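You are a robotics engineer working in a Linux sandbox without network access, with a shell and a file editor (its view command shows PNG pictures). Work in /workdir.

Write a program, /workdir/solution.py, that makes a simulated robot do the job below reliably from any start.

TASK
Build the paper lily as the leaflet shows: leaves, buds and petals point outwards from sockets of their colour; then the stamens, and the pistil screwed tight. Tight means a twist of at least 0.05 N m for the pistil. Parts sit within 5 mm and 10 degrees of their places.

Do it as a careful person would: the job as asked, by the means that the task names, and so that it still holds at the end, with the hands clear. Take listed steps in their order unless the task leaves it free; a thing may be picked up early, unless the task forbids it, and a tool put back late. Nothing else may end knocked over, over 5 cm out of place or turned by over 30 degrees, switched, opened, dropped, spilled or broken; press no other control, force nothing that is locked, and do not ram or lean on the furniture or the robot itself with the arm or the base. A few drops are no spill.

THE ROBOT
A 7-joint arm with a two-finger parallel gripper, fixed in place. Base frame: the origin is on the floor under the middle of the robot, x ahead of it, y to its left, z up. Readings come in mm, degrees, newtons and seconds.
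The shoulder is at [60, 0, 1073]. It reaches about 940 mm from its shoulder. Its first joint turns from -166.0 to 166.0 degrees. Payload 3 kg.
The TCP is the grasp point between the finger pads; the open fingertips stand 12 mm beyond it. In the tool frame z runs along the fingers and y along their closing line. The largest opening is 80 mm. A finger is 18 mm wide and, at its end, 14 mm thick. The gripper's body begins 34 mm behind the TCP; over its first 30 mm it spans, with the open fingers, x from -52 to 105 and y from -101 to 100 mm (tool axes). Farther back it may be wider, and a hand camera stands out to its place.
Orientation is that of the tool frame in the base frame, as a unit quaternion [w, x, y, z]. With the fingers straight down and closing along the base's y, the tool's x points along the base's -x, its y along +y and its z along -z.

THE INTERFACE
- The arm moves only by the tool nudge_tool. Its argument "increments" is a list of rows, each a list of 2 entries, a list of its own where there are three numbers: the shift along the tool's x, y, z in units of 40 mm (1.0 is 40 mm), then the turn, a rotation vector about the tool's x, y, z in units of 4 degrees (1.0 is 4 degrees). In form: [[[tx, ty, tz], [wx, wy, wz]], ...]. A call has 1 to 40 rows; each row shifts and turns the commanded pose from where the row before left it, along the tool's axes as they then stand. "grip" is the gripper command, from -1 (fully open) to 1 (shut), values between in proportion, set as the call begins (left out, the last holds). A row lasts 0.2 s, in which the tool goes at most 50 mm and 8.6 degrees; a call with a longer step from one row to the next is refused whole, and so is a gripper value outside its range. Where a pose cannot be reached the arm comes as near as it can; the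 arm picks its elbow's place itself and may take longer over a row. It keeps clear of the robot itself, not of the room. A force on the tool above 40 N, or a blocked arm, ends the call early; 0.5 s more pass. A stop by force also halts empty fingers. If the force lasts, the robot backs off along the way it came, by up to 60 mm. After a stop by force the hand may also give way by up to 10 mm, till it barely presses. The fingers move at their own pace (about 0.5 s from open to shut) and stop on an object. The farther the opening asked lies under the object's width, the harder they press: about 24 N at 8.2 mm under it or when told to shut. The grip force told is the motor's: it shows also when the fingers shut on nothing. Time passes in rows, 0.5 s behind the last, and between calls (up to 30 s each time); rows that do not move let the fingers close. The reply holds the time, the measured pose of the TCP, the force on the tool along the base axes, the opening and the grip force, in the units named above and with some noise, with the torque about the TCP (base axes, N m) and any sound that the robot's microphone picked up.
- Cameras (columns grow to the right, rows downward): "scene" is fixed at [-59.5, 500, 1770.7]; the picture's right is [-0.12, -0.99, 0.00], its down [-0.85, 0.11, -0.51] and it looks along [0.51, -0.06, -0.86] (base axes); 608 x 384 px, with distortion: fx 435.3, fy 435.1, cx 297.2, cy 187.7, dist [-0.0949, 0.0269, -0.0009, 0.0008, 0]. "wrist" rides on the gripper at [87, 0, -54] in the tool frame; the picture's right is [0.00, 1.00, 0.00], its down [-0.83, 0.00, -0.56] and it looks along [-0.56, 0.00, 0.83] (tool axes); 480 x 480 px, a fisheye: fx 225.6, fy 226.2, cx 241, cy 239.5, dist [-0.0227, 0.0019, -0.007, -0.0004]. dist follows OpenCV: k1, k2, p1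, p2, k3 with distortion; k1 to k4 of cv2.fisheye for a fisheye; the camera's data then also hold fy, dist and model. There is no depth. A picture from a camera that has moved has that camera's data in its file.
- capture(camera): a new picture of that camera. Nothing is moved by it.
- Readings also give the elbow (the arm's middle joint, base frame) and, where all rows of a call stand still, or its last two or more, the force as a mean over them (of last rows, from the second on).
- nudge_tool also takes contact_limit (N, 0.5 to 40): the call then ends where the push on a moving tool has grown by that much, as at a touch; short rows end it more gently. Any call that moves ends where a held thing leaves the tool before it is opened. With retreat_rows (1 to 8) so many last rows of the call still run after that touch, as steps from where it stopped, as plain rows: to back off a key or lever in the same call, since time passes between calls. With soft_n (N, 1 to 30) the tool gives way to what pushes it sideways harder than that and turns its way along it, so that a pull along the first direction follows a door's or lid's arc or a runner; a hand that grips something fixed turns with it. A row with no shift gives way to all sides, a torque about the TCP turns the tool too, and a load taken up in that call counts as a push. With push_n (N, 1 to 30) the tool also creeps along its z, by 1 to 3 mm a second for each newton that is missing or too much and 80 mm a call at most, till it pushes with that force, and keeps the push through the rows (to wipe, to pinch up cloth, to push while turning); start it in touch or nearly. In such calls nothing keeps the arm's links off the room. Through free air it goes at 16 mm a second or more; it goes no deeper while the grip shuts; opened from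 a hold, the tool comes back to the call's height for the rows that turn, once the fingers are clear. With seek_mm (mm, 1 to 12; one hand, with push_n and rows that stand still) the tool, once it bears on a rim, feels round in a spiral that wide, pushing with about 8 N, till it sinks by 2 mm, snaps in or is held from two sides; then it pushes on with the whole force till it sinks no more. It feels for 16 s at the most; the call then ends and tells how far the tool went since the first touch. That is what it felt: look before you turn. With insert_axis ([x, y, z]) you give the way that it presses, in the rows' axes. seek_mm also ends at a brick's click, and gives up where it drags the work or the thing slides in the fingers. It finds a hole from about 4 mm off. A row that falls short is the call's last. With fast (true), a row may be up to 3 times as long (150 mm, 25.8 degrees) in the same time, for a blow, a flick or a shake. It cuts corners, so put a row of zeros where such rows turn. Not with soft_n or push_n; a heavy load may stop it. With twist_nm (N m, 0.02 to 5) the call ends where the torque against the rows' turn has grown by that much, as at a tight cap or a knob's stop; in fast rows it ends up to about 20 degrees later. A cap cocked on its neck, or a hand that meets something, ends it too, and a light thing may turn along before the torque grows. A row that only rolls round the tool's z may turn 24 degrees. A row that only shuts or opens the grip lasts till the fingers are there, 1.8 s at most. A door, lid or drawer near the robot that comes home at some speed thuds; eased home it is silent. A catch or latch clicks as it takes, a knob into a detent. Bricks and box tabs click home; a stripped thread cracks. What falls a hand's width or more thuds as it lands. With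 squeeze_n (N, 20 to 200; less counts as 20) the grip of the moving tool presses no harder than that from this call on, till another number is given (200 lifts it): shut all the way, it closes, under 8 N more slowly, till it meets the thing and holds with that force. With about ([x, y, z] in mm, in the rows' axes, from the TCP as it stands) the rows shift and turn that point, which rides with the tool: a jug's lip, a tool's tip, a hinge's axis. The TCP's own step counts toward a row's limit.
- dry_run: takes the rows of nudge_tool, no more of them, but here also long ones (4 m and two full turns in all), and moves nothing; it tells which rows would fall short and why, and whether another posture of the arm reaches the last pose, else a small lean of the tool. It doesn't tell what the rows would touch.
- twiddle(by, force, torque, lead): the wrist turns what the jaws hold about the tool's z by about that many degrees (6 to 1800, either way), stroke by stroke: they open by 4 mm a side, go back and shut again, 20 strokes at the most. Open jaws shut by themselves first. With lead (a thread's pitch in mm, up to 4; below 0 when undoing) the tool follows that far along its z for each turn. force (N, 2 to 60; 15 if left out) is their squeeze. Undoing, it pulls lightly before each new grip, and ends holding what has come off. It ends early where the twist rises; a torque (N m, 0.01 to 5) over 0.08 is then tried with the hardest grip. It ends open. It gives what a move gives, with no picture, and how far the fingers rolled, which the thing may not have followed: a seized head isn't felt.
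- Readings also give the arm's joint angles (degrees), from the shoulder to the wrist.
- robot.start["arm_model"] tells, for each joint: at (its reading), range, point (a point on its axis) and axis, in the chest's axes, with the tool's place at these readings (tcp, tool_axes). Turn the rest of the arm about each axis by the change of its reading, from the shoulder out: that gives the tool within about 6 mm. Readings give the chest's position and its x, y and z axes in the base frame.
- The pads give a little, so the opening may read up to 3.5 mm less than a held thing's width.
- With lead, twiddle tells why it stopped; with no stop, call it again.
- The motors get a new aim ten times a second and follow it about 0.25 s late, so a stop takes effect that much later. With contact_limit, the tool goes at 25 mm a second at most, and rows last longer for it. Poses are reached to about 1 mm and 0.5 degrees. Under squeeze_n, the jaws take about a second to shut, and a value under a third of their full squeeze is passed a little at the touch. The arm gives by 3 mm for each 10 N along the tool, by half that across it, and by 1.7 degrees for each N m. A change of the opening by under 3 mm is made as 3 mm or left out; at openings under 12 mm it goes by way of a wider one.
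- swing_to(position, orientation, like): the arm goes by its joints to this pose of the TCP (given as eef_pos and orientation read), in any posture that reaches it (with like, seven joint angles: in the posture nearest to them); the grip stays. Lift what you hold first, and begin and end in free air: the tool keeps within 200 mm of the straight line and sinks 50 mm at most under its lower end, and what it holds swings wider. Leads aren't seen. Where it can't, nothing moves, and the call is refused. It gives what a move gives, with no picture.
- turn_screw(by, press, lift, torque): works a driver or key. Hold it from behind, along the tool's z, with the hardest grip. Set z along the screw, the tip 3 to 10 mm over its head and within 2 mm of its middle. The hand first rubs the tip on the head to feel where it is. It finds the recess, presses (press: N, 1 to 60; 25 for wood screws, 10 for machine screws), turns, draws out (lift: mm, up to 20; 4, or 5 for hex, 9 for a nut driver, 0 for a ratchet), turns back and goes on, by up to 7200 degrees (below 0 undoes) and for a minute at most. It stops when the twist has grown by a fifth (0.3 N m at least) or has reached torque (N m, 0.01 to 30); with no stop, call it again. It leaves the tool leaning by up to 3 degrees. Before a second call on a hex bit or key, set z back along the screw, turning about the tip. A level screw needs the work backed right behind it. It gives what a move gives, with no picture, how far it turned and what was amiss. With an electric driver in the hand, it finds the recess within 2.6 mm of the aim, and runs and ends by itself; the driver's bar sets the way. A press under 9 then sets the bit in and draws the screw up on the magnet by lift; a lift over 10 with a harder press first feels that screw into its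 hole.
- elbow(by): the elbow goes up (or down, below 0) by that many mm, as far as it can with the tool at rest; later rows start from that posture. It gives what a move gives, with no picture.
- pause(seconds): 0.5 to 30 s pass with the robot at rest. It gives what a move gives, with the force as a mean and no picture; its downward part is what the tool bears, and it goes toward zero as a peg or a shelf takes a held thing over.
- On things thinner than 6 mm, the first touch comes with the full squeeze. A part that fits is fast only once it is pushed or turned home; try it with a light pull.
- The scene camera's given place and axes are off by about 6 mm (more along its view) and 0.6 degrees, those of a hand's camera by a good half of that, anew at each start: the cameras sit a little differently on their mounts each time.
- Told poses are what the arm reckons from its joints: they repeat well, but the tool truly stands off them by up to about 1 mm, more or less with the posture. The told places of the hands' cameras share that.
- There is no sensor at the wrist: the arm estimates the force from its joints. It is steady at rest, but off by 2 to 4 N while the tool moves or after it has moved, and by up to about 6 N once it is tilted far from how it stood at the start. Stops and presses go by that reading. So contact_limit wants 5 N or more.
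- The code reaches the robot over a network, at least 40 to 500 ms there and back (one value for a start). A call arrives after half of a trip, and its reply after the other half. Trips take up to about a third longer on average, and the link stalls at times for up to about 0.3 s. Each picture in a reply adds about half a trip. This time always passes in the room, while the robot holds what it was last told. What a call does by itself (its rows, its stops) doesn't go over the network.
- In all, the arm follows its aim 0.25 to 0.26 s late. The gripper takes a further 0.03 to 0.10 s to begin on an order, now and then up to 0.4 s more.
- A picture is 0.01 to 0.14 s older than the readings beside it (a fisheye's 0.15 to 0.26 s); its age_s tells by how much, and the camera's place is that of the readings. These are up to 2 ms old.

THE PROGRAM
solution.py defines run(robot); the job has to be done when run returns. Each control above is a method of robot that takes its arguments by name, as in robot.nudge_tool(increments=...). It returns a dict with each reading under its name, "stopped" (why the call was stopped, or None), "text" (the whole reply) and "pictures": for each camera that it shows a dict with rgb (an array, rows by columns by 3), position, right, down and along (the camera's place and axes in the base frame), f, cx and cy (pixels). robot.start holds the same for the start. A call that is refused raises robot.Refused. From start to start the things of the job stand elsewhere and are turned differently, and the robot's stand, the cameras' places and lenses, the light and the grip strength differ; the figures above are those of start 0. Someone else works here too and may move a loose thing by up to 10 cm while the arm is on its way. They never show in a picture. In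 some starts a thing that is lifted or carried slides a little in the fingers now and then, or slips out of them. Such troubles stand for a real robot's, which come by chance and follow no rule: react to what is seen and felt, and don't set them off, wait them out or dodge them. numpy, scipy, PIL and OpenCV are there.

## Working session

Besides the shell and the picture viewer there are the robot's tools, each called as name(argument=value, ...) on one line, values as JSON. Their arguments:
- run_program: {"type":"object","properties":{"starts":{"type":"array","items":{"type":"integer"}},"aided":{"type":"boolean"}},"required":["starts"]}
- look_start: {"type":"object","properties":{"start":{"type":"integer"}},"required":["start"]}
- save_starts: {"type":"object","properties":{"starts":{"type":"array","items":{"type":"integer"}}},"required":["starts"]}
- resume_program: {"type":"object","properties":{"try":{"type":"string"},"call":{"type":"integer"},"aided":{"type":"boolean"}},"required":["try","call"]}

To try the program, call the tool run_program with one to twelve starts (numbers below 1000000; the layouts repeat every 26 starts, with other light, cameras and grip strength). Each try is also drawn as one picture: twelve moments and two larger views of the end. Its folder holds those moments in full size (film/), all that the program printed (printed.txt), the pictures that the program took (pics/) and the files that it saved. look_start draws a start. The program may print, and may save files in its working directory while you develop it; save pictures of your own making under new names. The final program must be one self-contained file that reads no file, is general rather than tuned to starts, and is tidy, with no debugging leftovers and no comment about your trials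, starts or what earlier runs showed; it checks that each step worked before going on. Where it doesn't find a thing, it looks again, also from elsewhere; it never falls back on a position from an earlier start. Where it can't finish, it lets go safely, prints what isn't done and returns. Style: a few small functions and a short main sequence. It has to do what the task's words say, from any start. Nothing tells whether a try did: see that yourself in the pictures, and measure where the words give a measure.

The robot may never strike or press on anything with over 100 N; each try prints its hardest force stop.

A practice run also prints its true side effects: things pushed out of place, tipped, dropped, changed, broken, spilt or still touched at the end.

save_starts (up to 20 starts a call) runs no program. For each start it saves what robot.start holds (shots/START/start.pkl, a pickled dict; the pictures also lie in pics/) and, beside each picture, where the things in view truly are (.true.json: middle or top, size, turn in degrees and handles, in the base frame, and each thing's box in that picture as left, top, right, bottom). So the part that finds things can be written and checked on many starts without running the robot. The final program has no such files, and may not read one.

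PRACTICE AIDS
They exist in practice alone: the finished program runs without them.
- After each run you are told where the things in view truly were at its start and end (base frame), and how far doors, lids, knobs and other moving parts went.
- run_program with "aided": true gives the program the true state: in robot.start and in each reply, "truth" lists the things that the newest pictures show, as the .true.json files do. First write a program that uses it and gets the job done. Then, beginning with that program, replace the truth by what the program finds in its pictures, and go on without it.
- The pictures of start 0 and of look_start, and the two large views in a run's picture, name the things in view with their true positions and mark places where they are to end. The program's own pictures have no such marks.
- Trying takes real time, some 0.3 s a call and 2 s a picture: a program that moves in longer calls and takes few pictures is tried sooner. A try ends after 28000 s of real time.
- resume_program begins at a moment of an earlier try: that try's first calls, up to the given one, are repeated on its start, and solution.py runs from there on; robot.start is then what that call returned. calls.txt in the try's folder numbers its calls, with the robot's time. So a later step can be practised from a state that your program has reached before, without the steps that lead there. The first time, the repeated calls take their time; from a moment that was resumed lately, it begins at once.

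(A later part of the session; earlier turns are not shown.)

```bash
cd /workdir; cat src/p4_plan.py; cat src/p0_head.py
```

```text
# ---------------------------------------------------------------- grips

@dataclass(eq=False)
class Grip:
    """The tool's pose in a part's frame, the width between the pads, and how poor a choice it is."""
    tool: np.ndarray
    width: float
    cost: float
    room: float = 13  # how much wider the fingers open to get round the part

    @property
    def opening(self):
        return self.width + self.room


def collar_grips(shape):
    """Pinches of the collar with a corner of the pads, which leave the blade untouched.

    The shallow ones stay above the rim of a socket; the rolled ones are for a part that lies on its side.
    """
    sheet = shape.skin[(shape.skin[:, 0] > 2) & (abs(shape.skin[:, :2]).max(1) > 4.4)]
    kinds = [(0, None, 13), (0, 9.2, 13)] + [(side * roll, depth, room) for side in (1, -1) for roll, depth, room in (
        (26, 9.2, 8), (30, 9.4, 6), (35, 9.8, 6), (40, 10.2, 6), (60, 6.3, 10), (75, 9.2, 10), (90, 9.2, 10), (110, 9.2, 10))]
    for (roll, depth, room), lean, side in product(kinds, range(-48, 49, 6), (0, 180)):
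        depth = depth or 10.3 + max(lean / 20, -lean / 10)
        axes = turn(X, roll) @ turn(Y, lean) @ turn(Z, side) @ turn(X, 180)
        pinched = np.vstack(PEG if abs(roll) > 50 else PEG[1:]) @ axes[:3, :3]
        middle, width = (pinched.max(0) + pinched.min(0)) / 2, np.ptp(pinched[:, 1])
        outward = 1 if side == 0 else -1
        x, y, z = (sheet @ axes[:3, :3] - middle * Y).T
        blade = np.min(outward * x[(abs(y) > width / 2 - 0.5) & (z + depth < 13.4)], initial=99)
        offset = max(np.clip(lean / 3, 0, 6), 10.4 - blade)
        tool = axes @ shift(-outward * offset, middle[1], -depth)
        blinding = max(0, 25 - np.linalg.norm(shape.skin - apply(tool, LENS), axis=1).min())
        if offset < 8.6 and depth < 12.3 and blinding < 10:
            cost = min(abs(roll) / 5, 3 + abs(roll) / 10) + 2 * max(0, depth - 9.2) + max(0, offset - 7) + abs(lean) / 40 + blinding / 4
            yield Grip(tool, width, cost, room)


def peg_grips():
    """Pinches of the peg alone, for a part that lies upside down."""
    for lean, side in product(range(-60, 61, 10), (0, 180)):
        axes = turn(Y, lean) @ turn(Z, side)
        depth = 13 - (PEG[1] @ axes[:3, 2]).min()
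        yield Grip(axes @ shift((-9 * Z @ axes[:3, 0]), 0, -depth), 5.9, 12 + abs(lean) / 20)


def round_grips(shape):
    """Pinches across the anthers or the pistil's head; with a corner of the pads for a part that lies on its side."""
    height, depth, width = (49.7, 8, 46) if shape is STAMENS else (60.6, 6, 15.8)
    kinds = [(30, 0, depth, 0)] + ([(0, 0, depth, 4)] if shape is STAMENS else [(30, side, 8.5, 3) for side in (5, -5)])
    for (first, offset, depth, cost), yaw, lean in product(kinds, range(0, 360, 60), range(-90, 91, 10)):
        axes = turn(Z, first + yaw) @ turn(Y, lean) @ turn(X, 180)
        yield Grip(shift(0, 0, height) @ axes @ shift(offset, 0, -depth), width, cost + abs(lean) / 10)


@lru_cache
def grips(shape):
    down = turn(X, 180)
    if shape is BUD:
        head = shift(52.5, 0, 23.3) @ turn(Y, -17.7)
        found = [Grip(head @ turn(X, spin) @ turn(Y, lean) @ turn(Z, side) @ down @ shift(0, 0, -7 - abs(lean) / 12),
                      17, 3 + abs(lean) / 15 + 3 * (side == 0) + 10 * np.cos(np.radians(spin)) ** 2)
                 for spin, lean, side in product(range(0, 360, 10), range(-45, 46, 15), (0, 180))]
        found += [replace(grip, cost=grip.cost + 3 * (grip.tool[0, 0] > 0))  # the head would be too near the lens
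                  for grip in collar_grips(shape) if abs(grip.tool[1, 1]) > 0.99]
    elif shape in (STAMENS, PISTIL):
        found = round_grips(shape)
    else:
        found = [*collar_grips(shape), *peg_grips()]
    return sorted(found, key=lambda grip: grip.cost)


# ---------------------------------------------------------------- room for the hand

RELEASE = 5  # how much wider than a part the fingers open to let it go
HOVER = 30  # how far back along the fingers the hand pauses before a grip and after it
REGRIP = 4  # the cost of putting a part down on the way


@lru_cache
def hand(opening):
    """The hand's blocks as (corners, bounding planes, distance to keep)."""
    blocks = [(corners, 1.0) for corners in fingers(opening)] + [(corners, 2.5) for corners in PALM]
    return [(corners, np.unique(ConvexHull(corners).equations.round(5), axis=0), keep) for corners, keep in blocks]


def slack(tool, opening, cloud, enough=15.0):
    """How much more room than it needs the hand has to the table and to a cloud of points."""
    blocks = hand(round(opening, 1))
    least = min([enough] + [(corners @ tool[2, :3]).min() + tool[2, 3] - TABLE - keep for corners, _, keep in blocks])
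    if least < -1.5:
        return least
    x, y, z = local = tool[:3, :3].T @ (cloud - tool[:3, 3]).T
    for corners, planes, keep in blocks:
        low, high = corners.min(0) - least - keep, corners.max(0) + least + keep
        near = local[:, (z > low[2]) & (z < high[2]) & (x > low[0]) & (x < high[0]) & (y > low[1]) & (y < high[1])]
        if near.size:
            least = min(least, (planes[:, :3] @ near + planes[:, 3:]).max(0).min() - keep)
    return least


def grounded(shape, pose):
    """A pose raised or lowered till the shape rests on the table."""
    return shift(0, 0, TABLE - apply(pose, shape.corners)[:, 2].min()) @ pose


def thinned(cloud, grain):
    return cloud[np.unique(np.floor(cloud / grain) @ (1, 1e3, 1e6), return_index=True)[1]]


def gap_in_plan(points, cloud):
    return cKDTree(cloud[:, :2]).query(points[:, :2])[0].min(initial=np.inf)


def forearm_clear(joints, angles, cloud, mast=160):
    spine = np.linspace(*joints.forward(angles[None])[1][0, [3, 5]], 8)
    high = cloud[cloud[:, 2] > spine[:, 2].min() - 75]
    return (spine[:, 2].min() > TABLE + 85 and np.linalg.norm(spine[:, :2] - MAST, axis=1).min() > mast
            and np.linalg.norm(high[:, None] - spine, axis=2).min(initial=99) > 75)


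class Site:
    """A pose of a part, and what it costs to take it from there or to put it there with each grip."""

    def __init__(self, shape, pose, cloud, joints, socket=None, cost=0, end=None):
        self.shape, self.pose, self.joints, self.cost = shape, pose, joints, cost
        self.socket = socket  # the stand or the holder that takes the part here, if any
        self.seat = socket and inverse(socket.pose) @ pose
        self.end = end or self  # the site to which a part falls that is let go here
        distance = np.linalg.norm(cloud - apply(pose, grips(shape)[0].tool[:3, 3]), axis=1)
        self.far = thinned(cloud[distance < 500], 12)
        self.others = np.vstack([cloud[distance < 50], thinned(cloud[(distance >= 50) & (distance < 300)], 4)])
        self.skin = apply(pose, shape.skin)
        self.all = np.vstack([self.others, self.skin])
        self.take, self.gap, self.effort = map(lru_cache(None), (self.take, self.gap, self.effort))

    @cached_property
    def covered(self):
        """Whether the part lies on the table under something that it would brush on its way up."""
        low, high = np.percentile(self.skin[:, 2], (0, 100))
        return low < TABLE + 15 and gap_in_plan(self.others[self.others[:, 2] > high], self.skin) < 2

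    def strain(self, grip):
        return max(0, abs(stretch(self.pose @ grip.tool) - 495) - 195) / 10

    def effort(self, grip):
        """How awkward it is for the arm to come from above and hold the hand there."""
        tool = self.pose @ grip.tool
        if any(slack(shift(0, 0, height) @ tool @ shift(0, 0, -back), grip.width, self.others, 0) < -1
               for height, back in product(range(25, 200, 25), (0, HOVER))):
            return np.inf
        angles = self.joints.solve(tool, margin=8)
        if angles is None or abs(angles[2]) > 50 or not forearm_clear(self.joints, angles, self.far):
            return np.inf
        leeway = np.minimum(angles - self.joints.low, self.joints.high - angles)[4:].min()
        return abs(angles[2]) / 25 + max(0, 25 - leeway) / 15 + max(0, abs(angles[4]) - 60) / 60

    def take(self, grip):
        tool = self.pose @ grip.tool
        if tool[2, 2] > -0.5 or self.strain(grip) > 2.5 or self.covered:
            return np.inf
        room = slack(tool, grip.opening, self.all, 3)
        if room < -0.7 or slack(tool, grip.width, self.others, 0) < -0.7 or any(
                slack(tool @ shift(0, 0, -back), grip.opening, self.all, 0) < 0 for back in (12, HOVER)):
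            return np.inf
        return (3 - room) / 2 + self.strain(grip) + 2 * (1 + tool[2, 2])

    def gap(self, grip):
        """How far above its place the part has to be let go, for the hand to fit."""
        most = 1.5 if self.shape in (STAMENS, PISTIL) else 7 if self.socket else 20
        lowest = -0.8 if self.socket else 0

        def fits(height, back=0):
            tool = shift(0, 0, height) @ self.pose @ grip.tool @ shift(0, 0, -back)
            return slack(tool, grip.width + RELEASE, self.others, lowest) >= lowest
        if not (fits(most) and fits(most, 15) and fits(most, HOVER) and fits(most + 12) and fits(most + 35)):
            return np.inf
        low, high = -0.5, most
        while high - low > 0.3:
            low, high = (low, (low + high) / 2) if fits((low + high) / 2) else ((low + high) / 2, high)
        return max(high, 0)

    def put(self, grip):
        tool, squareness = self.pose @ grip.tool, abs(grip.tool[1, 1])
        if tool[2, 2] > 0.35 or self.strain(grip) > 2:
            return np.inf
        if self.socket and (grip.tool[2, 2] > 0.35 or self.shape in RESTING and squareness < 0.7):  # the peg is covered
            return np.inf
        gap = self.gap(grip)
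        if self.socket:
            return self.cost + gap / 4 + 1.5 * max(0, gap - 5) + self.strain(grip)
        topples = self.shape in RESTING and squareness < 0.98 and tilt(self.pose) < 25
        return self.cost + gap / 4 + 6 * topples + self.strain(grip)


@dataclass
class Move:
    cost: float = np.inf
    grip: Grip = None
    target: Site = None


def best_move(source, targets, choice, limit=np.inf):
    """The best way to bring a part from one site to any of some others, with a choice of grips."""
    best = Move(limit)
    for grip in choice:
        if grip.cost < best.cost and grip.cost + source.take(grip) < best.cost:
            for target in targets:
                cost = grip.cost + source.take(grip)
                cost += target.put(grip) if cost + target.cost < best.cost else np.inf
                cost += source.effort(grip) if cost < best.cost else np.inf
                cost += target.effort(grip) if cost < best.cost else np.inf
                if cost < best.cost:
                    best = Move(cost, grip, target)
    return best


def first_move(source, seats, stops, choice):
    """The first move of the best way to a seat: straight there, or by a stop where the grip is changed."""
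    best, every = best_move(source, seats, choice), grips(source.shape)
    least = min([20] + [grip.cost + seat.put(grip) for grip in every if grip.cost < 6 for seat in seats])
    for stop in stops if best.cost > REGRIP + least + 2 else ():
        first = best_move(source, [stop], choice, best.cost - REGRIP - least - 2)
        if first.grip:
            first.cost += REGRIP + best_move(stop.end, seats, every, 30).cost
            best = min(best, first, key=lambda move: move.cost)
    return best
"""Builds the paper lily. Lengths are in mm, angles in degrees, poses are 4 x 4 matrices."""
from contextlib import suppress
from copy import copy
from dataclasses import dataclass, field, replace
from functools import cached_property, lru_cache
from itertools import chain, product

import cv2
import numpy as np
from scipy import ndimage
from scipy.spatial import ConvexHull, cKDTree
from scipy.spatial.transform import Rotation

TABLE = 740.0
SHOULDER = np.array([60.0, 0.0, 1073.0])
MAST = np.array([-160.0, 165.0])  # the pole on the robot's plate
X, Y, Z = np.eye(3)
CHANCE = np.random.default_rng(0)  # makes a second try differ from the first


class Trouble(Exception):
    """A step did not work out; the caller looks again and retries."""


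# ---------------------------------------------------------------- poses

def unit(vector):
    return np.asarray(vector, float) / np.linalg.norm(vector)


def shift(*offset):
    pose = np.eye(4)
    pose[:3, 3] = np.hstack(offset)
    return pose


def turn(axis, angle):
    pose = np.eye(4)
    pose[:3, :3] = cv2.Rodrigues(np.radians(angle) * np.asarray(axis, float))[0]
    return pose


def apply(pose, points):
    return np.asarray(points) @ pose[:3, :3].T + pose[:3, 3]


def inverse(pose):
    return np.linalg.inv(pose)


def placed(pose, position):
    """The orientation of a pose at another position."""
    return shift(np.asarray(position) - pose[:3, 3]) @ pose


def twisted(pose, twist):
    """A pose shifted by twist[:3] and turned about its own origin by twist[3:]."""
    return placed(turn(twist[3:], 1) @ pose, pose[:3, 3] + twist[:3])


def pivoted(pivot, axis, angle):
    """A turn about an axis through a point."""
    return shift(pivot) @ turn(axis, angle) @ shift(-pivot)


def difference(pose, other):
    """The twist that takes a pose to another."""
    rotation = Rotation.from_matrix(other[:3, :3] @ pose[:3, :3].T)
    return np.r_[other[:3, 3] - pose[:3, 3], rotation.as_rotvec(degrees=True)]


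def apart(pose, other):
    """Distance and angle between two poses."""
    return np.linalg.norm(difference(pose, other).reshape(2, 3), axis=1)


def tilt(pose):
    return np.degrees(np.arccos(np.clip(pose[2, 2], -1, 1)))


def azimuth(vector):
    return np.degrees(np.arctan2(vector[1], vector[0]))


def heading(angle):
    return turn(Z, angle)[:3, 0]


def radius(position):
    return np.linalg.norm((position - SHOULDER)[..., :2], axis=-1)


def downward(camera_side, lean=0.0):
    """A tool that points down, leaning its fingers towards the camera's side."""
    return turn(Z, camera_side) @ turn(Y, -lean) @ turn(X, 180)
```

run_program(starts=[53,79,80,81,82,83,84,85])

```text
start 53: the program ran to its end; ended at 2754 s after 1655 calls; force stops 0; side effects: none; picture: runs/041_start53/film.png
truly, at the start (base frame, mm): flower stand middle [311.0, 391.0, 809.0], turned 63.0 degrees; paper leaf middle [3.0, 668.0, 749.0], turned -52.0 degrees; paper leaf middle [296.0, 847.0, 745.0], turned -45.0 degrees; paper leaf middle [316.0, 637.0, 745.0], turned -48.0 degrees; paper bud middle [639.0, -37.0, 747.0], turned 32.0 degrees; paper bud middle [554.0, 64.0, 750.0], turned -91.0 degrees; pink petal middle [43.0, 782.0, 749.0], turned -51.0 degrees; pink petal middle [166.0, 477.0, 749.0], turned 85.0 degrees; pink petal middle [402.0, 522.0, 745.0], turned -115.0 degrees; red petal middle [528.0, 396.0, 746.0], turned 41.0 degrees; red petal middle [583.0, 270.0, 773.0], turned 44.0 degrees; red petal middle [635.0, 217.0, 773.0], turned 44.0 degrees; stamen ring middle [776.0, 281.0, 766.0], turned 142.0 degrees; pistil middle [462.0, 173.0, 783.0], turned -136.0 degrees; peg board middle [505.0, 194.0, 750.0], turned -46.0 degrees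; leaflet middle [564.0, 643.0, 873.0], turned -49.0 degrees
truly, at the end (base frame, mm): flower stand middle [310.0, 391.0, 809.0], turned 63.0 degrees; paper leaf middle [220.0, 436.0, 780.0], turned 153.0 degrees; paper leaf middle [316.0, 291.0, 780.0], turned -87.0 degrees; paper leaf middle [394.0, 447.0, 780.0], turned 33.0 degrees; paper bud middle [236.0, 343.0, 786.0], turned -147.0 degrees; paper bud middle [305.0, 479.0, 786.0], turned 93.0 degrees; pink petal middle [366.0, 428.0, 852.0], turned 33.0 degrees; pink petal middle [314.0, 324.0, 852.0], turned -87.0 degrees; pink petal middle [250.0, 421.0, 852.0], turned 153.0 degrees; red petal middle [257.0, 357.0, 865.0], turned -147.0 degrees; red petal middle [306.0, 454.0, 865.0], turned 93.0 degrees; red petal middle [366.0, 363.0, 865.0], turned -27.0 degrees; stamen ring middle [310.0, 391.0, 879.0], turned -68.0 degrees; pistil middle [310.0, 391.0, 902.0], turned 106.0 degrees; peg board middle [505.0, 194.0, 750.0], turned -45.0 degrees; peg board middle [98.0, 599.0, 750.0], turned -42.0 degrees
mounted 13 calls 1655 cpu 163 troubles 13 ['c335 the fingers missed the leaf', 'c714 stopped in row 3: the arm was blocked; the commanded pose is', 'c750 the pink petal slipped out of the fingers', 'c1022 it found no way there; nothing moved']

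start 79: the program ran to its end; ended at 2279 s after 1429 calls; force stops 0; side effects: none; picture: runs/041_start79/film.png
truly, at the start (base frame, mm): flower stand middle [311.0, 391.0, 809.0], turned 63.0 degrees; paper leaf middle [3.0, 668.0, 749.0], turned -52.0 degrees; paper leaf middle [296.0, 847.0, 745.0], turned -45.0 degrees; paper leaf middle [316.0, 637.0, 745.0], turned -48.0 degrees; paper bud middle [639.0, -37.0, 747.0], turned 32.0 degrees; paper bud middle [554.0, 64.0, 750.0], turned -91.0 degrees; pink petal middle [43.0, 782.0, 749.0], turned -51.0 degrees; pink petal middle [166.0, 477.0, 749.0], turned 85.0 degrees; pink petal middle [402.0, 522.0, 745.0], turned -115.0 degrees; red petal middle [528.0, 396.0, 746.0], turned 41.0 degrees; red petal middle [583.0, 270.0, 773.0], turned 44.0 degrees; red petal middle [635.0, 217.0, 773.0], turned 44.0 degrees; stamen ring middle [776.0, 281.0, 766.0], turned 142.0 degrees; pistil middle [462.0, 173.0, 783.0], turned -136.0 degrees; peg board middle [505.0, 194.0, 750.0], turned -46.0 degrees
truly, at the end (base frame, mm): flower stand middle [309.0, 392.0, 809.0], turned 63.0 degrees; paper leaf middle [394.0, 447.0, 780.0], turned 33.0 degrees; paper leaf middle [315.0, 292.0, 780.0], turned -87.0 degrees; paper leaf middle [220.0, 438.0, 780.0], turned 153.0 degrees; paper bud middle [304.0, 480.0, 786.0], turned 93.0 degrees; paper bud middle [235.0, 344.0, 786.0], turned -147.0 degrees; pink petal middle [366.0, 429.0, 852.0], turned 33.0 degrees; pink petal middle [313.0, 325.0, 852.0], turned -87.0 degrees; pink petal middle [250.0, 423.0, 852.0], turned 153.0 degrees; red petal middle [365.0, 364.0, 865.0], turned -27.0 degrees; red petal middle [306.0, 455.0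, 865.0], turned 93.0 degrees; red petal middle [257.0, 358.0, 865.0], turned -147.0 degrees; stamen ring middle [309.0, 392.0, 879.0], turned 161.0 degrees; pistil middle [309.0, 392.0, 902.0], turned -94.0 degrees; peg board middle [505.0, 193.0, 750.0], turned -45.0 degrees; peg board middle [99.0, 599.0, 750.0], turned -42.0 degrees
mounted 13 calls 1429 cpu 156 troubles 4 ['c338 the leaf is not where it was', 'c893 it found no way there; nothing moved', 'c894 it found no way there; nothing moved', 'c1306 it found no way there; nothing moved']

start 80: the program ran to its end; ended at 2045 s after 1224 calls; force stops 0; side effects: none; picture: runs/041_start80/film.png
truly, at the start (base frame, mm): flower stand middle [629.0, 290.0, 809.0], turned 41.0 degrees; paper leaf middle [188.0, 647.0, 745.0], turned 19.0 degrees; paper leaf middle [477.0, 357.0, 745.0], turned 58.0 degrees; paper leaf middle [320.0, 560.0, 749.0], turned -101.0 degrees; paper bud middle [587.0, -89.0, 738.0], turned 50.0 degrees; paper bud middle [734.0, -134.0, 747.0], turned 124.0 degrees; pink petal middle [370.0, 728.0, 745.0], turned -163.0 degrees; pink petal middle [484.0, 496.0, 745.0], turned 79.0 degrees; pink petal middle [334.0, 277.0, 745.0], turned 64.0 degrees; red petal middle [529.0, 77.0, 746.0], turned -104.0 degrees; red petal middle [890.0, 150.0, 746.0], turned 165.0 degrees; red petal middle [818.0, 19.0, 756.0], turned 163.0 degrees; stamen ring middle [441.0, 237.0, 766.0], turned 53.0 degrees; pistil middle [629.0, 14.0, 783.0], turned -135.0 degrees; peg board middle [672.0, 35.0, 750.0], turned -45.0 degrees; peg board middle [247.0, 460.0, 750.0], turned -45.0 degrees
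truly, at the end (base frame, mm): flower stand middle [629.0, 289.0, 809.0], turned 41.0 degrees; paper leaf middle [563.0, 366.0, 780.0], turned 131.0 degrees; paper leaf middle [728.0, 308.0, 780.0], turned 11.0 degrees; paper leaf middle [596.0, 194.0, 780.0], turned -109.0 degrees; paper bud middle [542.0, 273.0, 786.0], turned -169.0 degrees; pink petal middle [607.0, 226.0, 852.0], turned -109.0 degrees; pink petal middle [585.0, 340.0, 852.0], turned 131.0 degrees; pink petal middle [695.0, 302.0, 852.0], turned 11.0 degrees; red petal middle [670.0, 242.0, 865.0], turned -49.0 degrees; red petal middle [649.0, 348.0, 865.0], turned 71.0 degrees; red petal middle [567.0, 277.0, 865.0], turned -169.0 degrees; stamen ring middle [629.0, 289.0, 879.0], turned 156.0 degrees; pistil middle [629.0, 289.0, 902.0], turned -130.0 degrees; leaflet middle [746.0, 489.0, 873.0], turned -43.0 degrees; peg board middle [671.0, 35.0, 750.0], turned -45.0 degrees
mounted 13 calls 1224 cpu 162 troubles 0 []

start 81: the program ran to its end; ended at 1368 s after 808 calls; force stops 0; side effects: lily leaf on the floor; picture: runs/041_start81/film.png
truly, at the start (base frame, mm): flower stand middle [600.0, 297.0, 809.0], turned -134.0 degrees; paper leaf middle [596.0, 608.0, 745.0], turned 116.0 degrees; paper leaf middle [138.0, 490.0, 745.0], turned -62.0 degrees; paper leaf middle [284.0, 390.0, 749.0], turned 62.0 degrees; paper bud middle [693.0, 161.0, 750.0], turned 153.0 degrees; paper bud middle [787.0, -138.0, 750.0], turned -71.0 degrees; pink petal middle [629.0, 444.0, 745.0], turned -21.0 degrees; pink petal middle [408.0, 330.0, 745.0], turned -175.0 degrees; pink petal middle [519.0, 540.0, 745.0], turned -166.0 degrees; red petal middle [489.0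, 201.0, 746.0], turned 81.0 degrees; red petal middle [881.0, 187.0, 746.0], turned -11.0 degrees; red petal middle [914.0, -71.0, 746.0], turned 3.0 degrees; stamen ring middle [757.0, 354.0, 766.0], turned 40.0 degrees; pistil middle [695.0, -18.0, 783.0], turned -130.0 degrees
truly, at the end (base frame, mm): flower stand middle [600.0, 297.0, 809.0], turned -134.0 degrees; paper leaf middle [503.0, 270.0, 780.0], turned -164.0 degrees; paper leaf middle [13.0, 446.0, 17.0], turned 125.0 degrees; paper leaf middle [671.0, 226.0, 780.0], turned -44.0 degrees; paper bud middle [787.0, -138.0, 750.0], turned -71.0 degrees; pink petal middle [444.0, 635.0, 745.0], turned 56.0 degrees; pink petal middle [408.0, 330.0, 745.0], turned -175.0 degrees; pink petal middle [519.0, 540.0, 745.0], turned -166.0 degrees; red petal middle [166.0, 653.0, 746.0], turned 48.0 degrees; red petal middle [881.0, 187.0, 746.0], turned -11.0 degrees; red petal middle [914.0, -71.0, 746.0], turned 3.0 degrees; stamen ring middle [757.0, 354.0, 766.0], turned 40.0 degrees; pistil middle [695.0, -18.0, 783.0], turned -130.0 degrees; leaflet middle [875.0, 466.0, 873.0], turned -47.0 degrees; peg board middle [736.0, 7.0, 750.0], turned -40.0 degrees; peg board middle [298.0, 500.0, 750.0], turned -42.0 degrees
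Stopped: no leaf is to be seen. Not done: 1 x leaf, 2 x bud, 3 x pink petal, 3 x red petal, 1 x stamen ring, 1 x pistil, tightening the pistil.
mounted 2 calls 808 cpu 91 troubles 10 ['c325 the fingers missed the leaf', 'c356 the fingers missed the leaf', 'c389 the leaf is not where it was', 'c450 no leaf is to be seen']

start 82: the program ran to its end; ended at 3040 s after 1680 calls; force stops 1, the hardest at 40 N; side effects: none; picture: runs/041_start82/film.png
truly, at the start (base frame, mm): flower stand middle [635.0, 343.0, 809.0], turned 117.0 degrees; paper leaf middle [255.0, 707.0, 745.0], turned 133.0 degrees; paper leaf middle [306.0, 296.0, 745.0], turned 129.0 degrees; paper leaf middle [527.0, 497.0, 745.0], turned -149.0 degrees; paper bud middle [660.0, 235.0, 747.0], turned -79.0 degrees; paper bud middle [588.0, 18.0, 747.0], turned -46.0 degrees; pink petal middle [494.0, 298.0, 745.0], turned -42.0 degrees; pink petal middle [496.0, 572.0, 745.0], turned 55.0 degrees; pink petal middle [469.0, 188.0, 745.0], turned -129.0 degrees; red petal middle [566.0, 150.0, 746.0], turned -53.0 degrees; red petal middle [829.0, 269.0, 746.0], turned 62.0 degrees; red petal middle [854.0, -3.0, 751.0], turned 177.0 degrees; stamen ring middle [817.0, -143.0, 766.0], turned 125.0 degrees; pistil middle [700.0, 14.0, 783.0], turned -135.0 degrees; peg board middle [318.0, 460.0, 750.0], turned -45.0 degrees
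truly, at the end (base frame, mm): flower stand middle [635.0, 342.0, 809.0], turned 119.0 degrees; paper leaf middle [546.0, 294.0, 780.0], turned -151.0 degrees; paper leaf middle [721.0, 289.0, 780.0], turned -31.0 degrees; paper leaf middle [637.0, 442.0, 780.0], turned 89.0 degrees; paper bud middle [559.0, 388.0, 786.0], turned 149.0 degrees; paper bud middle [633.0, 253.0, 786.0], turned -91.0 degrees; pink petal middle [637.0, 409.0, 852.0], turned 89.0 degrees; pink petal middle [576.0, 310.0, 852.0], turned -151.0 degrees; pink petal middle [692.0, 307.0, 852.0], turned -31.0 degrees; red petal middle [690.0, 372.0, 865.0], turned 29.0 degrees; red petal middle [633.0, 279.0, 865.0], turned -91.0 degrees; red petal middle [581.0, 374.0, 865.0], turned 149.0 degrees; stamen ring middle [635.0, 342.0, 879.0], turned -65.0 degrees; pistil middle [635.0, 342.0, 902.0], turned -72.0 degrees; leaflet middle [812.0, 549.0, 873.0], turned -46.0 degrees; peg board middle [742.0, 35.0, 750.0], turned -45.0 degrees
mounted 13 calls 1680 cpu 187 troubles 7 ['c759 the pink petal is not where it was', 'c925 the holder is not where it was', 'c949 the holder is not where it was', 'c978 the holder is not where it was']

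start 83: the program ran to its end; ended at 2319 s after 1366 calls; force stops 0; side effects: none; picture: runs/041_start83/film.png
truly, at the start (base frame, mm): flower stand middle [542.0, 289.0, 809.0], turned -114.0 degrees; paper leaf middle [305.0, 261.0, 745.0], turned -49.0 degrees; paper leaf middle [416.0, 184.0, 745.0], turned -137.0 degrees; paper leaf middle [130.0, 596.0, 745.0], turned 17.0 degrees; paper bud middle [489.0, 72.0, 747.0], turned -82.0 degrees; paper bud middle [859.0, -21.0, 747.0], turned 90.0 degrees; pink petal middle [320.0, 687.0, 745.0], turned -169.0 degrees; pink petal middle [442.0, 405.0, 745.0], turned 23.0 degrees; pink petal middle [124.0, 417.0, 752.0], turned 81.0 degrees; red petal middle [469.0, 92.0, 746.0], turned -104.0 degrees; red petal middle [768.0, -148.0, 746.0], turned 174.0 degrees; red petal middle [660.0, 184.0, 746.0], turned -34.0 degrees; stamen ring middle [726.0, 8.0, 775.0], turned 92.0 degrees; pistil middle [629.0, 14.0, 783.0], turned -135.0 degrees; peg board middle [247.0, 460.0, 750.0], turned -45.0 degrees
truly, at the end (base frame, mm): flower stand middle [542.0, 288.0, 809.0], turned -114.0 degrees; paper leaf middle [460.0, 230.0, 780.0], turned -144.0 degrees; paper leaf middle [533.0, 388.0, 780.0], turned 96.0 degrees; paper leaf middle [634.0, 247.0, 780.0], turned -24.0 degrees; paper bud middle [614.0, 340.0, 786.0], turned 36.0 degrees; paper bud middle [551.0, 200.0, 786.0], turned -84.0 degrees; pink petal middle [488.0, 249.0, 852.0], turned -144.0 degrees; pink petal middle [603.0, 261.0, 852.0], turned -24.0 degrees; pink petal middle [537.0, 314.0, 787.0], turned 47.0 degrees; red petal middle [593.0, 325.0, 865.0], turned 36.0 degrees; red petal middle [548.0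, 226.0, 865.0], turned -84.0 degrees; red petal middle [485.0, 314.0, 865.0], turned 156.0 degrees; stamen ring middle [542.0, 288.0, 879.0], turned 174.0 degrees; pistil middle [542.0, 288.0, 902.0], turned 78.0 degrees; leaflet middle [816.0, 422.0, 873.0], turned -37.0 degrees; peg board middle [671.0, 35.0, 750.0], turned -45.0 degrees
mounted 13 calls 1366 cpu 157 troubles 1 ['c608 the pink petal is not under the fingers']

start 84: the program ran to its end; ended at 2571 s after 1373 calls; force stops 0; side effects: none; picture: runs/041_start84/film.png
truly, at the start (base frame, mm): flower stand middle [497.0, 340.0, 809.0], turned -147.0 degrees; paper leaf middle [179.0, 350.0, 749.0], turned 108.0 degrees; paper leaf middle [405.0, 251.0, 745.0], turned -48.0 degrees; paper leaf middle [147.0, 585.0, 745.0], turned 61.0 degrees; paper bud middle [548.0, 198.0, 747.0], turned 21.0 degrees; paper bud middle [738.0, -77.0, 750.0], turned -53.0 degrees; pink petal middle [330.0, 741.0, 745.0], turned 131.0 degrees; pink petal middle [386.0, 640.0, 745.0], turned -121.0 degrees; pink petal middle [411.0, 554.0, 745.0], turned 49.0 degrees; red petal middle [681.0, 323.0, 746.0], turned -137.0 degrees; red petal middle [848.0, 124.0, 746.0], turned 12.0 degrees; red petal middle [765.0, 30.0, 773.0], turned 44.0 degrees; stamen ring middle [510.0, 34.0, 775.0], turned 7.0 degrees; pistil middle [591.0, -13.0, 783.0], turned -136.0 degrees; peg board middle [634.0, 8.0, 750.0], turned -46.0 degrees
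truly, at the end (base frame, mm): flower stand middle [495.0, 337.0, 809.0], turned -147.0 degrees; paper leaf middle [550.0, 253.0, 780.0], turned -57.0 degrees; paper leaf middle [540.0, 427.0, 780.0], turned 63.0 degrees; paper leaf middle [394.0, 332.0, 780.0], turned -177.0 degrees; paper bud middle [583.0, 342.0, 786.0], turned 3.0 degrees; paper bud middle [455.0, 258.0, 786.0], turned -117.0 degrees; pink petal middle [525.0, 397.0, 852.0], turned 63.0 degrees; pink petal middle [531.0, 281.0, 852.0], turned -57.0 degrees; pink petal middle [428.0, 333.0, 852.0], turned -177.0 degrees; red petal middle [557.0, 341.0, 865.0], turned 3.0 degrees; red petal middle [467.0, 282.0, 865.0], turned -117.0 degrees; red petal middle [460.0, 390.0, 865.0], turned 123.0 degrees; stamen ring middle [495.0, 337.0, 879.0], turned -23.0 degrees; pistil middle [479.0, 361.0, 885.0], turned -148.0 degrees; peg board middle [248.0, 460.0, 750.0], turned -45.0 degrees; leaflet middle [777.0, 489.0, 873.0], turned -43.0 degrees
Stopped: the pistil lies where the hand cannot get at it. Not done: 1 x pistil, tightening the pistil.
mounted 12 calls 1373 cpu 230 troubles 12 ['c558 the pink petal is not under the fingers', 'c593 the pink petal is not where it was', 'c1166 the pistil lies where the hand cannot get at it', 'c1188 the pistil lies where the hand cannot get at it']

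start 85: the program ran to its end; ended at 3452 s after 1806 calls; force stops 0; side effects: none; picture: runs/041_start85/film.png
truly, at the start (base frame, mm): flower stand middle [695.0, 352.0, 809.0], turned 135.0 degrees; paper leaf middle [299.0, 787.0, 745.0], turned 45.0 degrees; paper leaf middle [560.0, 401.0, 745.0], turned 8.0 degrees; paper leaf middle [536.0, 644.0, 745.0], turned 32.0 degrees; paper bud middle [806.0, -22.0, 750.0], turned -49.0 degrees; paper bud middle [625.0, 29.0, 747.0], turned -174.0 degrees; pink petal middle [235.0, 440.0, 745.0], turned 139.0 degrees; pink petal middle [407.0, 342.0, 745.0], turned 128.0 degrees; pink petal middle [471.0, 698.0, 745.0], turned 63.0 degrees; red petal middle [572.0, 246.0, 746.0], turned -77.0 degrees; red petal middle [820.0, 184.0, 773.0], turned 45.0 degrees; red petal middle [946.0, 29.0, 746.0], turned 40.0 degrees; stamen ring middle [699.0, -33.0, 766.0], turned -43.0 degrees; pistil middle [700.0, 85.0, 783.0], turned -135.0 degrees; peg board middle [318.0, 530.0, 750.0], turned -45.0 degrees
truly, at the end (base frame, mm): flower stand middle [678.0, 343.0, 809.0], turned 134.0 degrees; paper leaf middle [653.0, 440.0, 780.0], turned 104.0 degrees; paper leaf middle [605.0, 273.0, 780.0], turned -136.0 degrees; paper leaf middle [774.0, 315.0, 780.0], turned -16.0 degrees; paper bud middle [699.0, 257.0, 786.0], turned -76.0 degrees; paper bud middle [593.0, 367.0, 786.0], turned 164.0 degrees; pink petal middle [629.0, 296.0, 852.0], turned -136.0 degrees; pink petal middle [661.0, 408.0, 852.0], turned 104.0 degrees; pink petal middle [742.0, 324.0, 852.0], turned -16.0 degrees; red petal middle [617.0, 360.0, 865.0], turned 164.0 degrees; red petal middle [693.0,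 282.0, 865.0], turned -76.0 degrees; red petal middle [723.0, 386.0, 865.0], turned 44.0 degrees; stamen ring middle [677.0, 343.0, 879.0], turned -79.0 degrees; pistil middle [678.0, 343.0, 902.0], turned 48.0 degrees; leaflet middle [879.0, 493.0, 873.0], turned -53.0 degrees; peg board middle [742.0, 106.0, 750.0], turned -45.0 degrees
mounted 13 calls 1806 cpu 261 troubles 7 ['c87 the fingers missed the red petal', 'c548 it found no way there; nothing moved', 'c1218 the red petal is not where it was', 'c1240 the red petal lies where the hand cannot get at it']
```

```bash
cd /workdir; cat sm; W=170 ./lg 041_start81 290 392
```

```text
#!/bin/bash
# sm run from to : summary
W=${W:-120} ./lg $1 $2 $3 "carry|regrip|held-plan|TROUBLE|let_go|inspect ->|===|cl[0-9]|swing|stroke| lay |insert|SOUND|SHORT|PUSH${4:+|$4}" | sed 's/ petal//; s/take_hold -> //; s/ -0\.0/ 0/g; s/ 0\.0/ 0/g; s/\([0-9][0-9]\)\.[0-9]/\1/g; s/advance === //; s/inspect -> /@/'
c291 f351 follow flower v 59 60 q 0.67 (0.67 0.68) d -0.5 0.4 -0.0 -0.0 0.0 0.1
c291 f352 follow board v 59 60 q 0.84 (0.84 0.89) d 1.4 -0.3 -0.1 -0.0 -0.0 0.1
c291 f353 inspect leaf v 59 60 q 0.90 (0.90 0.90) d 0.1 0.1 -0.1 2.9 2.5 -0.2
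c291 inspect -> leaf 634.8 262.7 777.0 -44.6 3.8 0.3 r650 low 22.9
c291 advance === leaf m2 cpu58
c292 swing_over 
c294 swing_to {} op 14.2 g0 F -0.8 -0.5 -0.9 
c301 f354 follow board v 61 62 q 0.82 (0.82 0.83) d 0.9 0.1 -0.1 0.0 0.0 -0.1
c301 f355 inspect leaf v 61 62 q 0.94 (0.94 0.94) d -0.8 -0.1 -0.0 0.5 -1.2 -0.1
c301 inspect -> leaf 113.4 536.0 754.2 -61.4 16.8 0.5 r499 low -0.4
c301 carry none
c301 coax 
c301 stroke -> op0 x108 about x0 -20 r-0l0o at 90.9 33.5 25.0 st410 exp 113.4 536.0 754.2 -81.4 16.8 0.5
c309 advance === leaf m2 cpu60
c315 f356 follow board v 63 64 q 0.96 (0.96 0.96) d 0.0 0.3 -0.0 0.0 0.0 0.0
c315 f357 inspect leaf v 63 64 q 0.52 (0.07 0.52) d -30.3 -9.6 2.6 17.4 -58.3 15.9
c315 f358 search leaf v 63 64 q 0.52 d -21.6 47.1 0.1 62.5 -18.9 -48.2
c315 inspect -> leaf 83.1 526.4 759.4 -49.5 7.5 62.1 r485 low 9.6
c315 carry 10.9 r-30l12i stand(611.8 343.1 776.8 75.7 -0.0 -0.1) gap 3.2
c320 f359 pick leaf v 65 q 0.79 d -1.1 -3.5 -3.4 1.2 3.0 1.8
c320 f360 pick leaf v 63 64 65 q 0.47 d -0.5 -2.4 -4.4 0.4 -0.4 1.1
c324 sq25 op 0.0 g0 F -0.6 -0.8 -1.4 
c325 TROUBLE the fingers missed the leaf
c325 free_hand 
c338 f361 locate_stand flower v 66 67 68 69 q 0.73 (0.73 0.74) d 0.4 -0.0 0.4 -0.0 -0.0 0.1
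c338 locate_stand -> 600.4 296.5 740.5 -134.2 0.1 0.1
c338 advance === leaf m2 cpu62
c346 f362 follow board v 70 71 q 0.98 (0.98 0.98) d -0.2 0.0 -0.0 -0.0 -0.0 -0.0
c346 f363 inspect leaf v 70 71 q 0.57 (0.43 0.57) d 9.7 -0.7 -0.5 -0.3 1.2 -14.5
c346 f364 search leaf v 70 71 q 0.58 d -10.0 56.5 -3.8 58.4 -25.6 -61.9
c346 inspect -> leaf 92.2 523.3 759.5 -63.0 8.0 61.5 r478 low 9.5
c346 carry 11.4 r-30l18i stand(612.1 343.0 777.2 75.8 -0.0 -0.1) gap 3.5
c351 f365 pick leaf v 72 q 0.81 d -1.1 1.6 -3.6 1.8 1.5 0.5
c351 f366 pick leaf v 70 71 72 q 0.59 d -0.3 1.6 -5.0 0.1 0.4 -0.2
c354 cl8 op 16.9 g0 F -1.6 -1.7 1.2 stopped in row 5
c355 sq25 op 0.0 g8 F -1.3 -1.7 -0.6 
c356 SOUND ['heard: thud']
c356 TROUBLE the fingers missed the leaf
c356 free_hand 
c369 f367 locate_stand flower v 73 74 75 76 q 0.73 (0.73 0.73) d 0.1 0.1 0.1 -0.0 -0.0 -0.1
c369 locate_stand -> 600.5 296.6 740.6 -134.3 0.1 0.1
c369 advance === leaf m2 cpu64
c377 f368 follow board v 77 78 q 0.97 (0.97 0.97) d 0.3 -0.3 -0.0 0.0 0.0 -0.1
c377 f369 inspect leaf v 77 78 q 0.01 (0.01 0.01) d -0.2 -0.1 -0.2 1.4 0.7 -2.1
c377 f370 search leaf v 77 78 q -1.65 d 13.2 26.3 -46.9 49.2 -83.2 59.6
c377 seek 
c389 gather 
c389 TROUBLE the leaf is not where it was
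c389 free_hand 
```

```bash
cd /workdir; grep -n "=== \|TROUBLE" runs/041_start83/log.txt | cut -c1-120; echo; W=170 ./lg 041_start84 1090 1170
```

```text
60:c120  advance === leaf m0 cpu70
266:c171  advance === leaf m0 cpu74
271:c177  advance === leaf m1 cpu75
476:c226  advance === leaf m1 cpu79
480:c233  advance === leaf m2 cpu79
640:c284  advance === leaf m2 cpu82
644:c290  advance === bud m3 cpu83
663:c335  advance === bud m3 cpu86
869:c383  advance === bud m3 cpu88
874:c391  advance === bud m4 cpu88
903:c454  advance === bud m4 cpu92
920:c492  advance === bud m4 cpu94
925:c498  advance === pink petal m5 cpu94
947:c549  advance === pink petal m5 cpu96
952:c555  advance === pink petal m6 cpu97
972:c595  advance === pink petal m6 cpu100
979:c608      TROUBLE the pink petal is not under the fingers
985:c624  advance === pink petal m6 cpu102
1010:c675  advance === pink petal m6 cpu104
1015:c681  advance === pink petal m7 cpu105
1036:c733  advance === pink petal m7 cpu107
1041:c739  advance === red petal m8 cpu107
1057:c778  advance === red petal m8 cpu112
1187:c857  advance === red petal m8 cpu118
1736:c1063  advance === red petal m8 cpu131
1741:c1069  advance === red petal m9 cpu132
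1765:c1124  advance === red petal m9 cpu138
1882:c1175  advance === red petal m9 cpu142
1887:c1181  advance === red petal m10 cpu142
1906:c1221  advance === red petal m10 cpu146
1926:c1258  advance === red petal m10 cpu148
1931:c1264  advance === stamen ring m11 cpu148
1948:c1301  advance === stamen ring m11 cpu150
1953:c1307  advance === pistil m12 cpu151
1973:c1342  advance === pistil m12 cpu155

c1091 advance === pistil m12 cpu133
c1097 f1048 follow flower v 229 230 q 0.65 (0.65 0.65) d 0.2 0.1 0.0 -0.0 -0.0 0.3
c1097 f1049 inspect pistil v 229 230 q 0.46 (0.46 0.56) d 0.0 -0.0 0.5 -1.0 -0.2 -0.5
c1097 f1050 search pistil v 229 230 q 0.62 d 7.5 -15.2 -54.7 -15.6 9.1 114.0
c1097 inspect -> pistil 504.3 326.2 873.8 114.7 15.2 -0.6 r552 low 132.5
c1097 carry 0.1 r0l0i stand(497.3 340.6 868.0 93.3 -0.0 -0.0) gap 0.0
c1102 f1051 pick pistil v 231 q 0.49 d 2.9 3.3 -1.1 1.9 -3.2 2.1
c1102 f1052 pick pistil v 229 230 231 q 0.51 d -0.1 -0.0 -0.1 -0.2 -0.1 -0.4
c1105 sq25 op 15.5 g26 F 0.7 1.3 0.3 
c1109 f1053 see_held pistil v 232 q 0.53 (0.53 0.60) d 2.5 -2.9 0.3 2.5 2.1 -0.1
c1109 take_hold -> held-plan 2.6 -2.3 0.3 2.1 2.0 -0.0
c1109 insert stand(497.3 340.6 868.0 93.3 -0.0 -0.0) gap 0.0
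c1112 f1054 see_held pistil v 233 q 0.45 (0.45 0.44) d 0.1 -1.0 0.0 1.2 0.1 -0.1
c1112 f1055 aim_at flower v 233 q 0.69 (0.69 0.73) d -2.0 -3.0 0.0 0.0 -0.0 0.0
c1116 f1056 see_held pistil v 234 q 0.50 (0.50 0.48) d 0.6 -1.2 0.1 1.3 0.4 -0.2
c1116 f1057 aim_at stand v 233 234 q 0.66 d -0.2 0.4 -0.0 -0.0 -0.0 -0.2
c1120 f1058 see_held pistil v 235 q 0.43 (0.43 0.51) d 2.1 -0.4 0.1 0.2 1.7 -0.0
c1121 let_go off -1.2 -0.5 1.5 0.1 1.4 0.1
c1123 advance === pistil m12 cpu137
c1129 f1059 follow flower v 236 237 q 0.59 (0.59 0.60) d 0.1 -0.6 0.0 0.0 -0.0 0.4
c1129 f1060 inspect pistil v 236 237 q 0.46 (0.28 0.46) d -0.7 0.4 -4.0 6.0 4.2 -3.7
c1129 f1061 search pistil v 236 237 q 0.63 d 4.1 -4.3 -77.3 0.5 3.7 -121.7
c1129 inspect -> pistil 502.6 327.7 846.2 -121.8 1.8 -2.5 r550 low 105.9
c1129 carry 4.0 r-16l-26o stand(495.1 337.4 868.0 -146.5 0.0 -0.0) gap 0.0
c1134 f1062 pick pistil v 238 q 0.45 d -1.7 -1.3 1.3 1.1 1.8 2.4
c1134 f1063 pick pistil v 236 237 238 q 0.49 d -0.1 0.1 -0.3 0.6 0.4 -0.3
c1139 sq25 op 17.8 g26 F -0.5 0.9 1.8 
c1143 f1064 see_held pistil v 239 q 0.25 (0.25 0.39) d 1.1 0.6 0.3 -0.1 1.3 -0.5
c1143 f1065 find_swung pistil v 239 q 0.21 d 0.9 -0.3 -2.9 -0.4 -3.0 0.4
c1143 f1066 find_swung pistil v 239 q 0.20 d 0.5 -0.3 -7.1 -0.5 -3.8 0.5
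c1143 f1067 find_swung pistil v 239 q 0.20 d -0.3 0.1 -0.7 -0.0 -0.3 0.3
c1143 f1068 find_swung pistil v 239 q 0.19 d -0.5 0.0 -5.1 -0.2 -0.9 0.3
c1143 f1069 find_swung pistil v 239 q 0.20 d -0.4 -0.1 -1.9 -0.1 -1.6 0.4
c1143 f1070 find_swung pistil v 239 q 0.18 d -0.8 -0.1 -5.8 -0.2 -1.9 0.3
c1143 f1071 find_swung pistil v 239 q 0.21 d -0.3 0.6 -1.3 0.3 -0.7 -0.4
c1143 f1072 find_swung pistil v 239 q 0.20 d -1.1 0.5 -5.1 0.2 -1.0 -0.2
c1143 f1073 find_swung pistil v 239 q 0.22 d -0.0 0.5 -2.9 0.3 -1.8 -0.3
c1143 f1074 find_swung pistil v 239 q 0.23 d -0.6 0.3 -6.8 0.2 -2.1 -0.1
c1143 f1075 find_swung pistil v 239 q 0.24 d -2.9 -0.9 0.9 0.4 1.1 1.3
c1143 f1076 find_swung pistil v 239 q 0.25 d -3.6 -0.9 -3.2 -0.1 0.6 1.3
c1143 f1077 find_swung pistil v 239 q 0.59 d 1.2 -1.5 2.9 1.0 5.1 1.6
c1143 f1078 find_swung pistil v 239 q 0.62 d -0.5 -1.0 -0.8 0.0 4.6 1.4
c1143 f1079 find_swung pistil v 239 q 0.62 d -2.7 -1.2 -4.7 0.6 -2.9 1.3
c1143 f1080 find_swung pistil v 239 q 0.61 d -3.3 -1.2 -8.3 0.3 -2.8 1.4
c1143 f1081 find_swung pistil v 239 q 0.46 d -0.3 -0.1 -2.0 0.3 -0.1 0.2
c1143 f1082 find_swung pistil v 239 q 0.45 d -0.7 -0.0 -5.1 -0.1 0.4 0.4
c1143 f1083 find_swung pistil v 239 q 0.57 d -1.5 3.7 -1.1 -2.3 -0.2 -2.1
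c1143 f1084 find_swung pistil v 239 q 0.57 d -2.5 3.2 -4.1 -1.7 0.2 -1.9
c1143 f1085 find_swung pistil v 239 q 0.50 d -7.2 2.6 -1.7 -1.4 -3.6 -1.5
c1143 f1086 find_swung pistil v 239 q 0.47 d -7.6 2.5 -5.5 -1.3 -3.8 -1.4
c1143 f1087 find_swung pistil v 239 q 0.31 d 4.8 3.6 1.4 -2.7 4.6 -1.3
c1143 f1088 find_swung pistil v 239 q 0.27 d 4.5 3.7 -2.8 -2.5 4.6 -1.1
c1143 f1089 find_swung pistil v 239 q 0.30 d -2.7 3.6 -2.1 -2.7 -3.2 -1.2
c1143 f1090 find_swung pistil v 239 q 0.37 d 5.6 4.5 -1.8 -3.5 6.4 -1.2
c1143 f1091 find_swung pistil v 239 q 0.37 d -2.2 4.6 -0.7 -3.7 -1.7 -0.9
c1143 f1092 find_swung pistil v 239 q 0.40 d -2.8 4.6 -4.1 -3.3 -0.7 -0.5
c1143 f1093 find_swung pistil v 239 q 0.23 d 1.3 2.6 -0.9 -2.1 0.9 -0.4
c1143 f1094 find_swung pistil v 239 q 0.24 d 1.0 3.3 -3.9 -2.7 1.6 -0.3
c1143 f1095 find_swung pistil v 239 q 0.27 d -1.7 3.8 -0.4 -3.2 -1.5 0.0
c1143 f1096 find_swung pistil v 239 q 0.25 d -2.0 3.7 -3.9 -3.0 -0.9 -0.0
c1143 f1097 find_swung pistil v 239 q 0.24 d -2.1 4.0 0.1 -3.4 -1.6 0.5
c1143 f1098 find_swung pistil v 239 q 0.25 d -4.3 3.8 -3.3 -3.0 -3.3 0.4
c1143 f1099 find_swung pistil v 239 q 0.21 d -3.8 4.2 0.1 -3.0 -2.6 0.7
c1143 f1100 find_swung pistil v 239 q 0.23 d -3.8 4.0 -3.9 -2.5 -1.5 0.4
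c1143 f1101 find_swung pistil v 239 q 0.23 d -7.6 4.4 1.5 -2.6 -5.5 1.2
c1143 f1102 find_swung pistil v 239 q 0.23 d -5.5 5.2 -3.2 -3.5 -2.5 1.1
c1143 f1103 find_swung pistil v 239 q 0.17 d 1.1 4.9 -3.0 -3.0 2.7 2.1
c1143 f1104 find_swung pistil v 239 q 0.19 d -1.8 4.8 -4.9 -3.0 1.5 1.4
c1143 f1105 find_swung pistil v 239 q 0.15 d 0.9 4.8 -2.9 -2.8 2.8 2.6
c1143 f1106 find_swung pistil v 239 q 0.16 d -1.6 5.0 -4.4 -3.2 1.4 2.5
c1143 f1107 find_swung pistil v 239 q 0.13 d -0.2 4.4 -1.8 -2.2 1.8 2.9
c1143 f1108 find_swung pistil v 239 q 0.18 d -2.5 5.0 -4.3 -2.7 0.7 2.6
c1143 f1109 find_swung pistil v 239 q 0.15 d -0.8 4.7 -0.9 -2.0 -0.0 3.3
c1143 f1110 find_swung pistil v 239 q 0.16 d -2.0 4.7 -4.0 -2.3 0.5 3.1
c1143 take_hold -> held-plan -25.7 -2.1 -27.7 1.1 -34.9 1.2
c1143 insert stand(495.1 337.4 868.0 -146.5 0.0 -0.0) gap 0.0
c1146 f1111 see_held pistil v 240 q 0.45 (0.45 0.45) d 0.3 -0.9 0.4 0.9 0.5 0.7
c1146 f1112 aim_at flower v 240 q 0.68 (0.68 0.70) d -0.2 -0.2 0.0 0.0 0.0 0.0
c1150 f1113 see_held pistil v 241 q 0.45 (0.34 0.45) d 0.9 -7.4 -7.1 4.0 -6.0 8.0
c1150 f1114 aim_at stand v 240 241 q 0.71 d -0.5 0.5 -0.4 -0.0 0.0 -0.1
c1156 f1115 see_held pistil v 242 q 0.38 (0.38 0.46) d -0.3 0.8 -0.5 -0.3 -0.4 -0.9
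c1157 let_go off -0.9 -0.4 1.2 -0.6 0.8 0.1
c1159 advance === pistil m12 cpu141
c1166 f1116 follow flower v 243 244 q 0.63 (0.63 0.64) d 0.5 -0.5 0.0 0.0 -0.0 0.2
c1166 f1117 inspect pistil v 243 244 q 0.19 (0.19 0.31) d 0.3 0.3 0.0 -0.4 -1.2 0.2
c1166 f1118 search pistil v 243 244 q 0.44 d 5.3 -10.8 -87.2 -14.8 -6.4 13.3
c1166 inspect -> pistil 498.7 327.6 840.4 14.0 -4.6 -15.5 r548 low 99.1
c1166 carry none
c1166 coax 
c1166 stroke -> op0 x0 about x0 -90 none
c1166 stroke -> op0 x0 about x0 90 none
c1166 stroke -> op0 x0 about x0 -120 none
c1166 stroke -> op0 x0 about x0 60 none
c1166 stroke -> op0 x0 about x0 20 none
c1166 stroke -> op0 x0 about x0 35 none
c1166 stroke -> op0 x0 about x0 -35 none
c1166 stroke -> op0 x0 about x0 -20 none
c1166 stroke -> op0 x-5 about x0 20 none
c1166 stroke -> op0 x0 about x0 -60 none
c1166 stroke -> op0 x0 about x0 -20 none
c1166 stroke -> op0 x0 about x0 35 none
c1166 stroke -> op0 x0 about x0 20 none
c1166 stroke -> op0 x-5 about x0 -35 none
c1166 stroke -> op0 x-5 about x0 -20 none
c1166 stroke -> op0 x-5 about x0 35 none
c1166 stroke -> op0 x0 about x0 -60 none
c1166 stroke -> op0 x-5 about x0 -60 none
c1166 stroke -> op0 x0 about x0 90 none
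c1166 stroke -> op0 x0 about x0 -35 none
c1166 stroke -> op0 x0 about x0 60 none
c1166 stroke -> op0 x0 about x0 120 none
c1166 stroke -> op0 x0 about x0 120 none
c1166 stroke -> op0 x0 about x0 -90 none
c1166 stroke -> op0 x-5 about x0 60 none
c1166 stroke -> op0 x0 about x0 -120 none
c1166 stroke -> op0 x-5 about x0 -90 none
c1166 stroke -> op0 x-5 about x0 -120 none
c1166 stroke -> op0 x-5 about x0 120 none
c1166 stroke -> op0 x-5 about x0 90 none
c1166 TROUBLE the pistil lies where the hand cannot get at it
c1166 free_hand 
```

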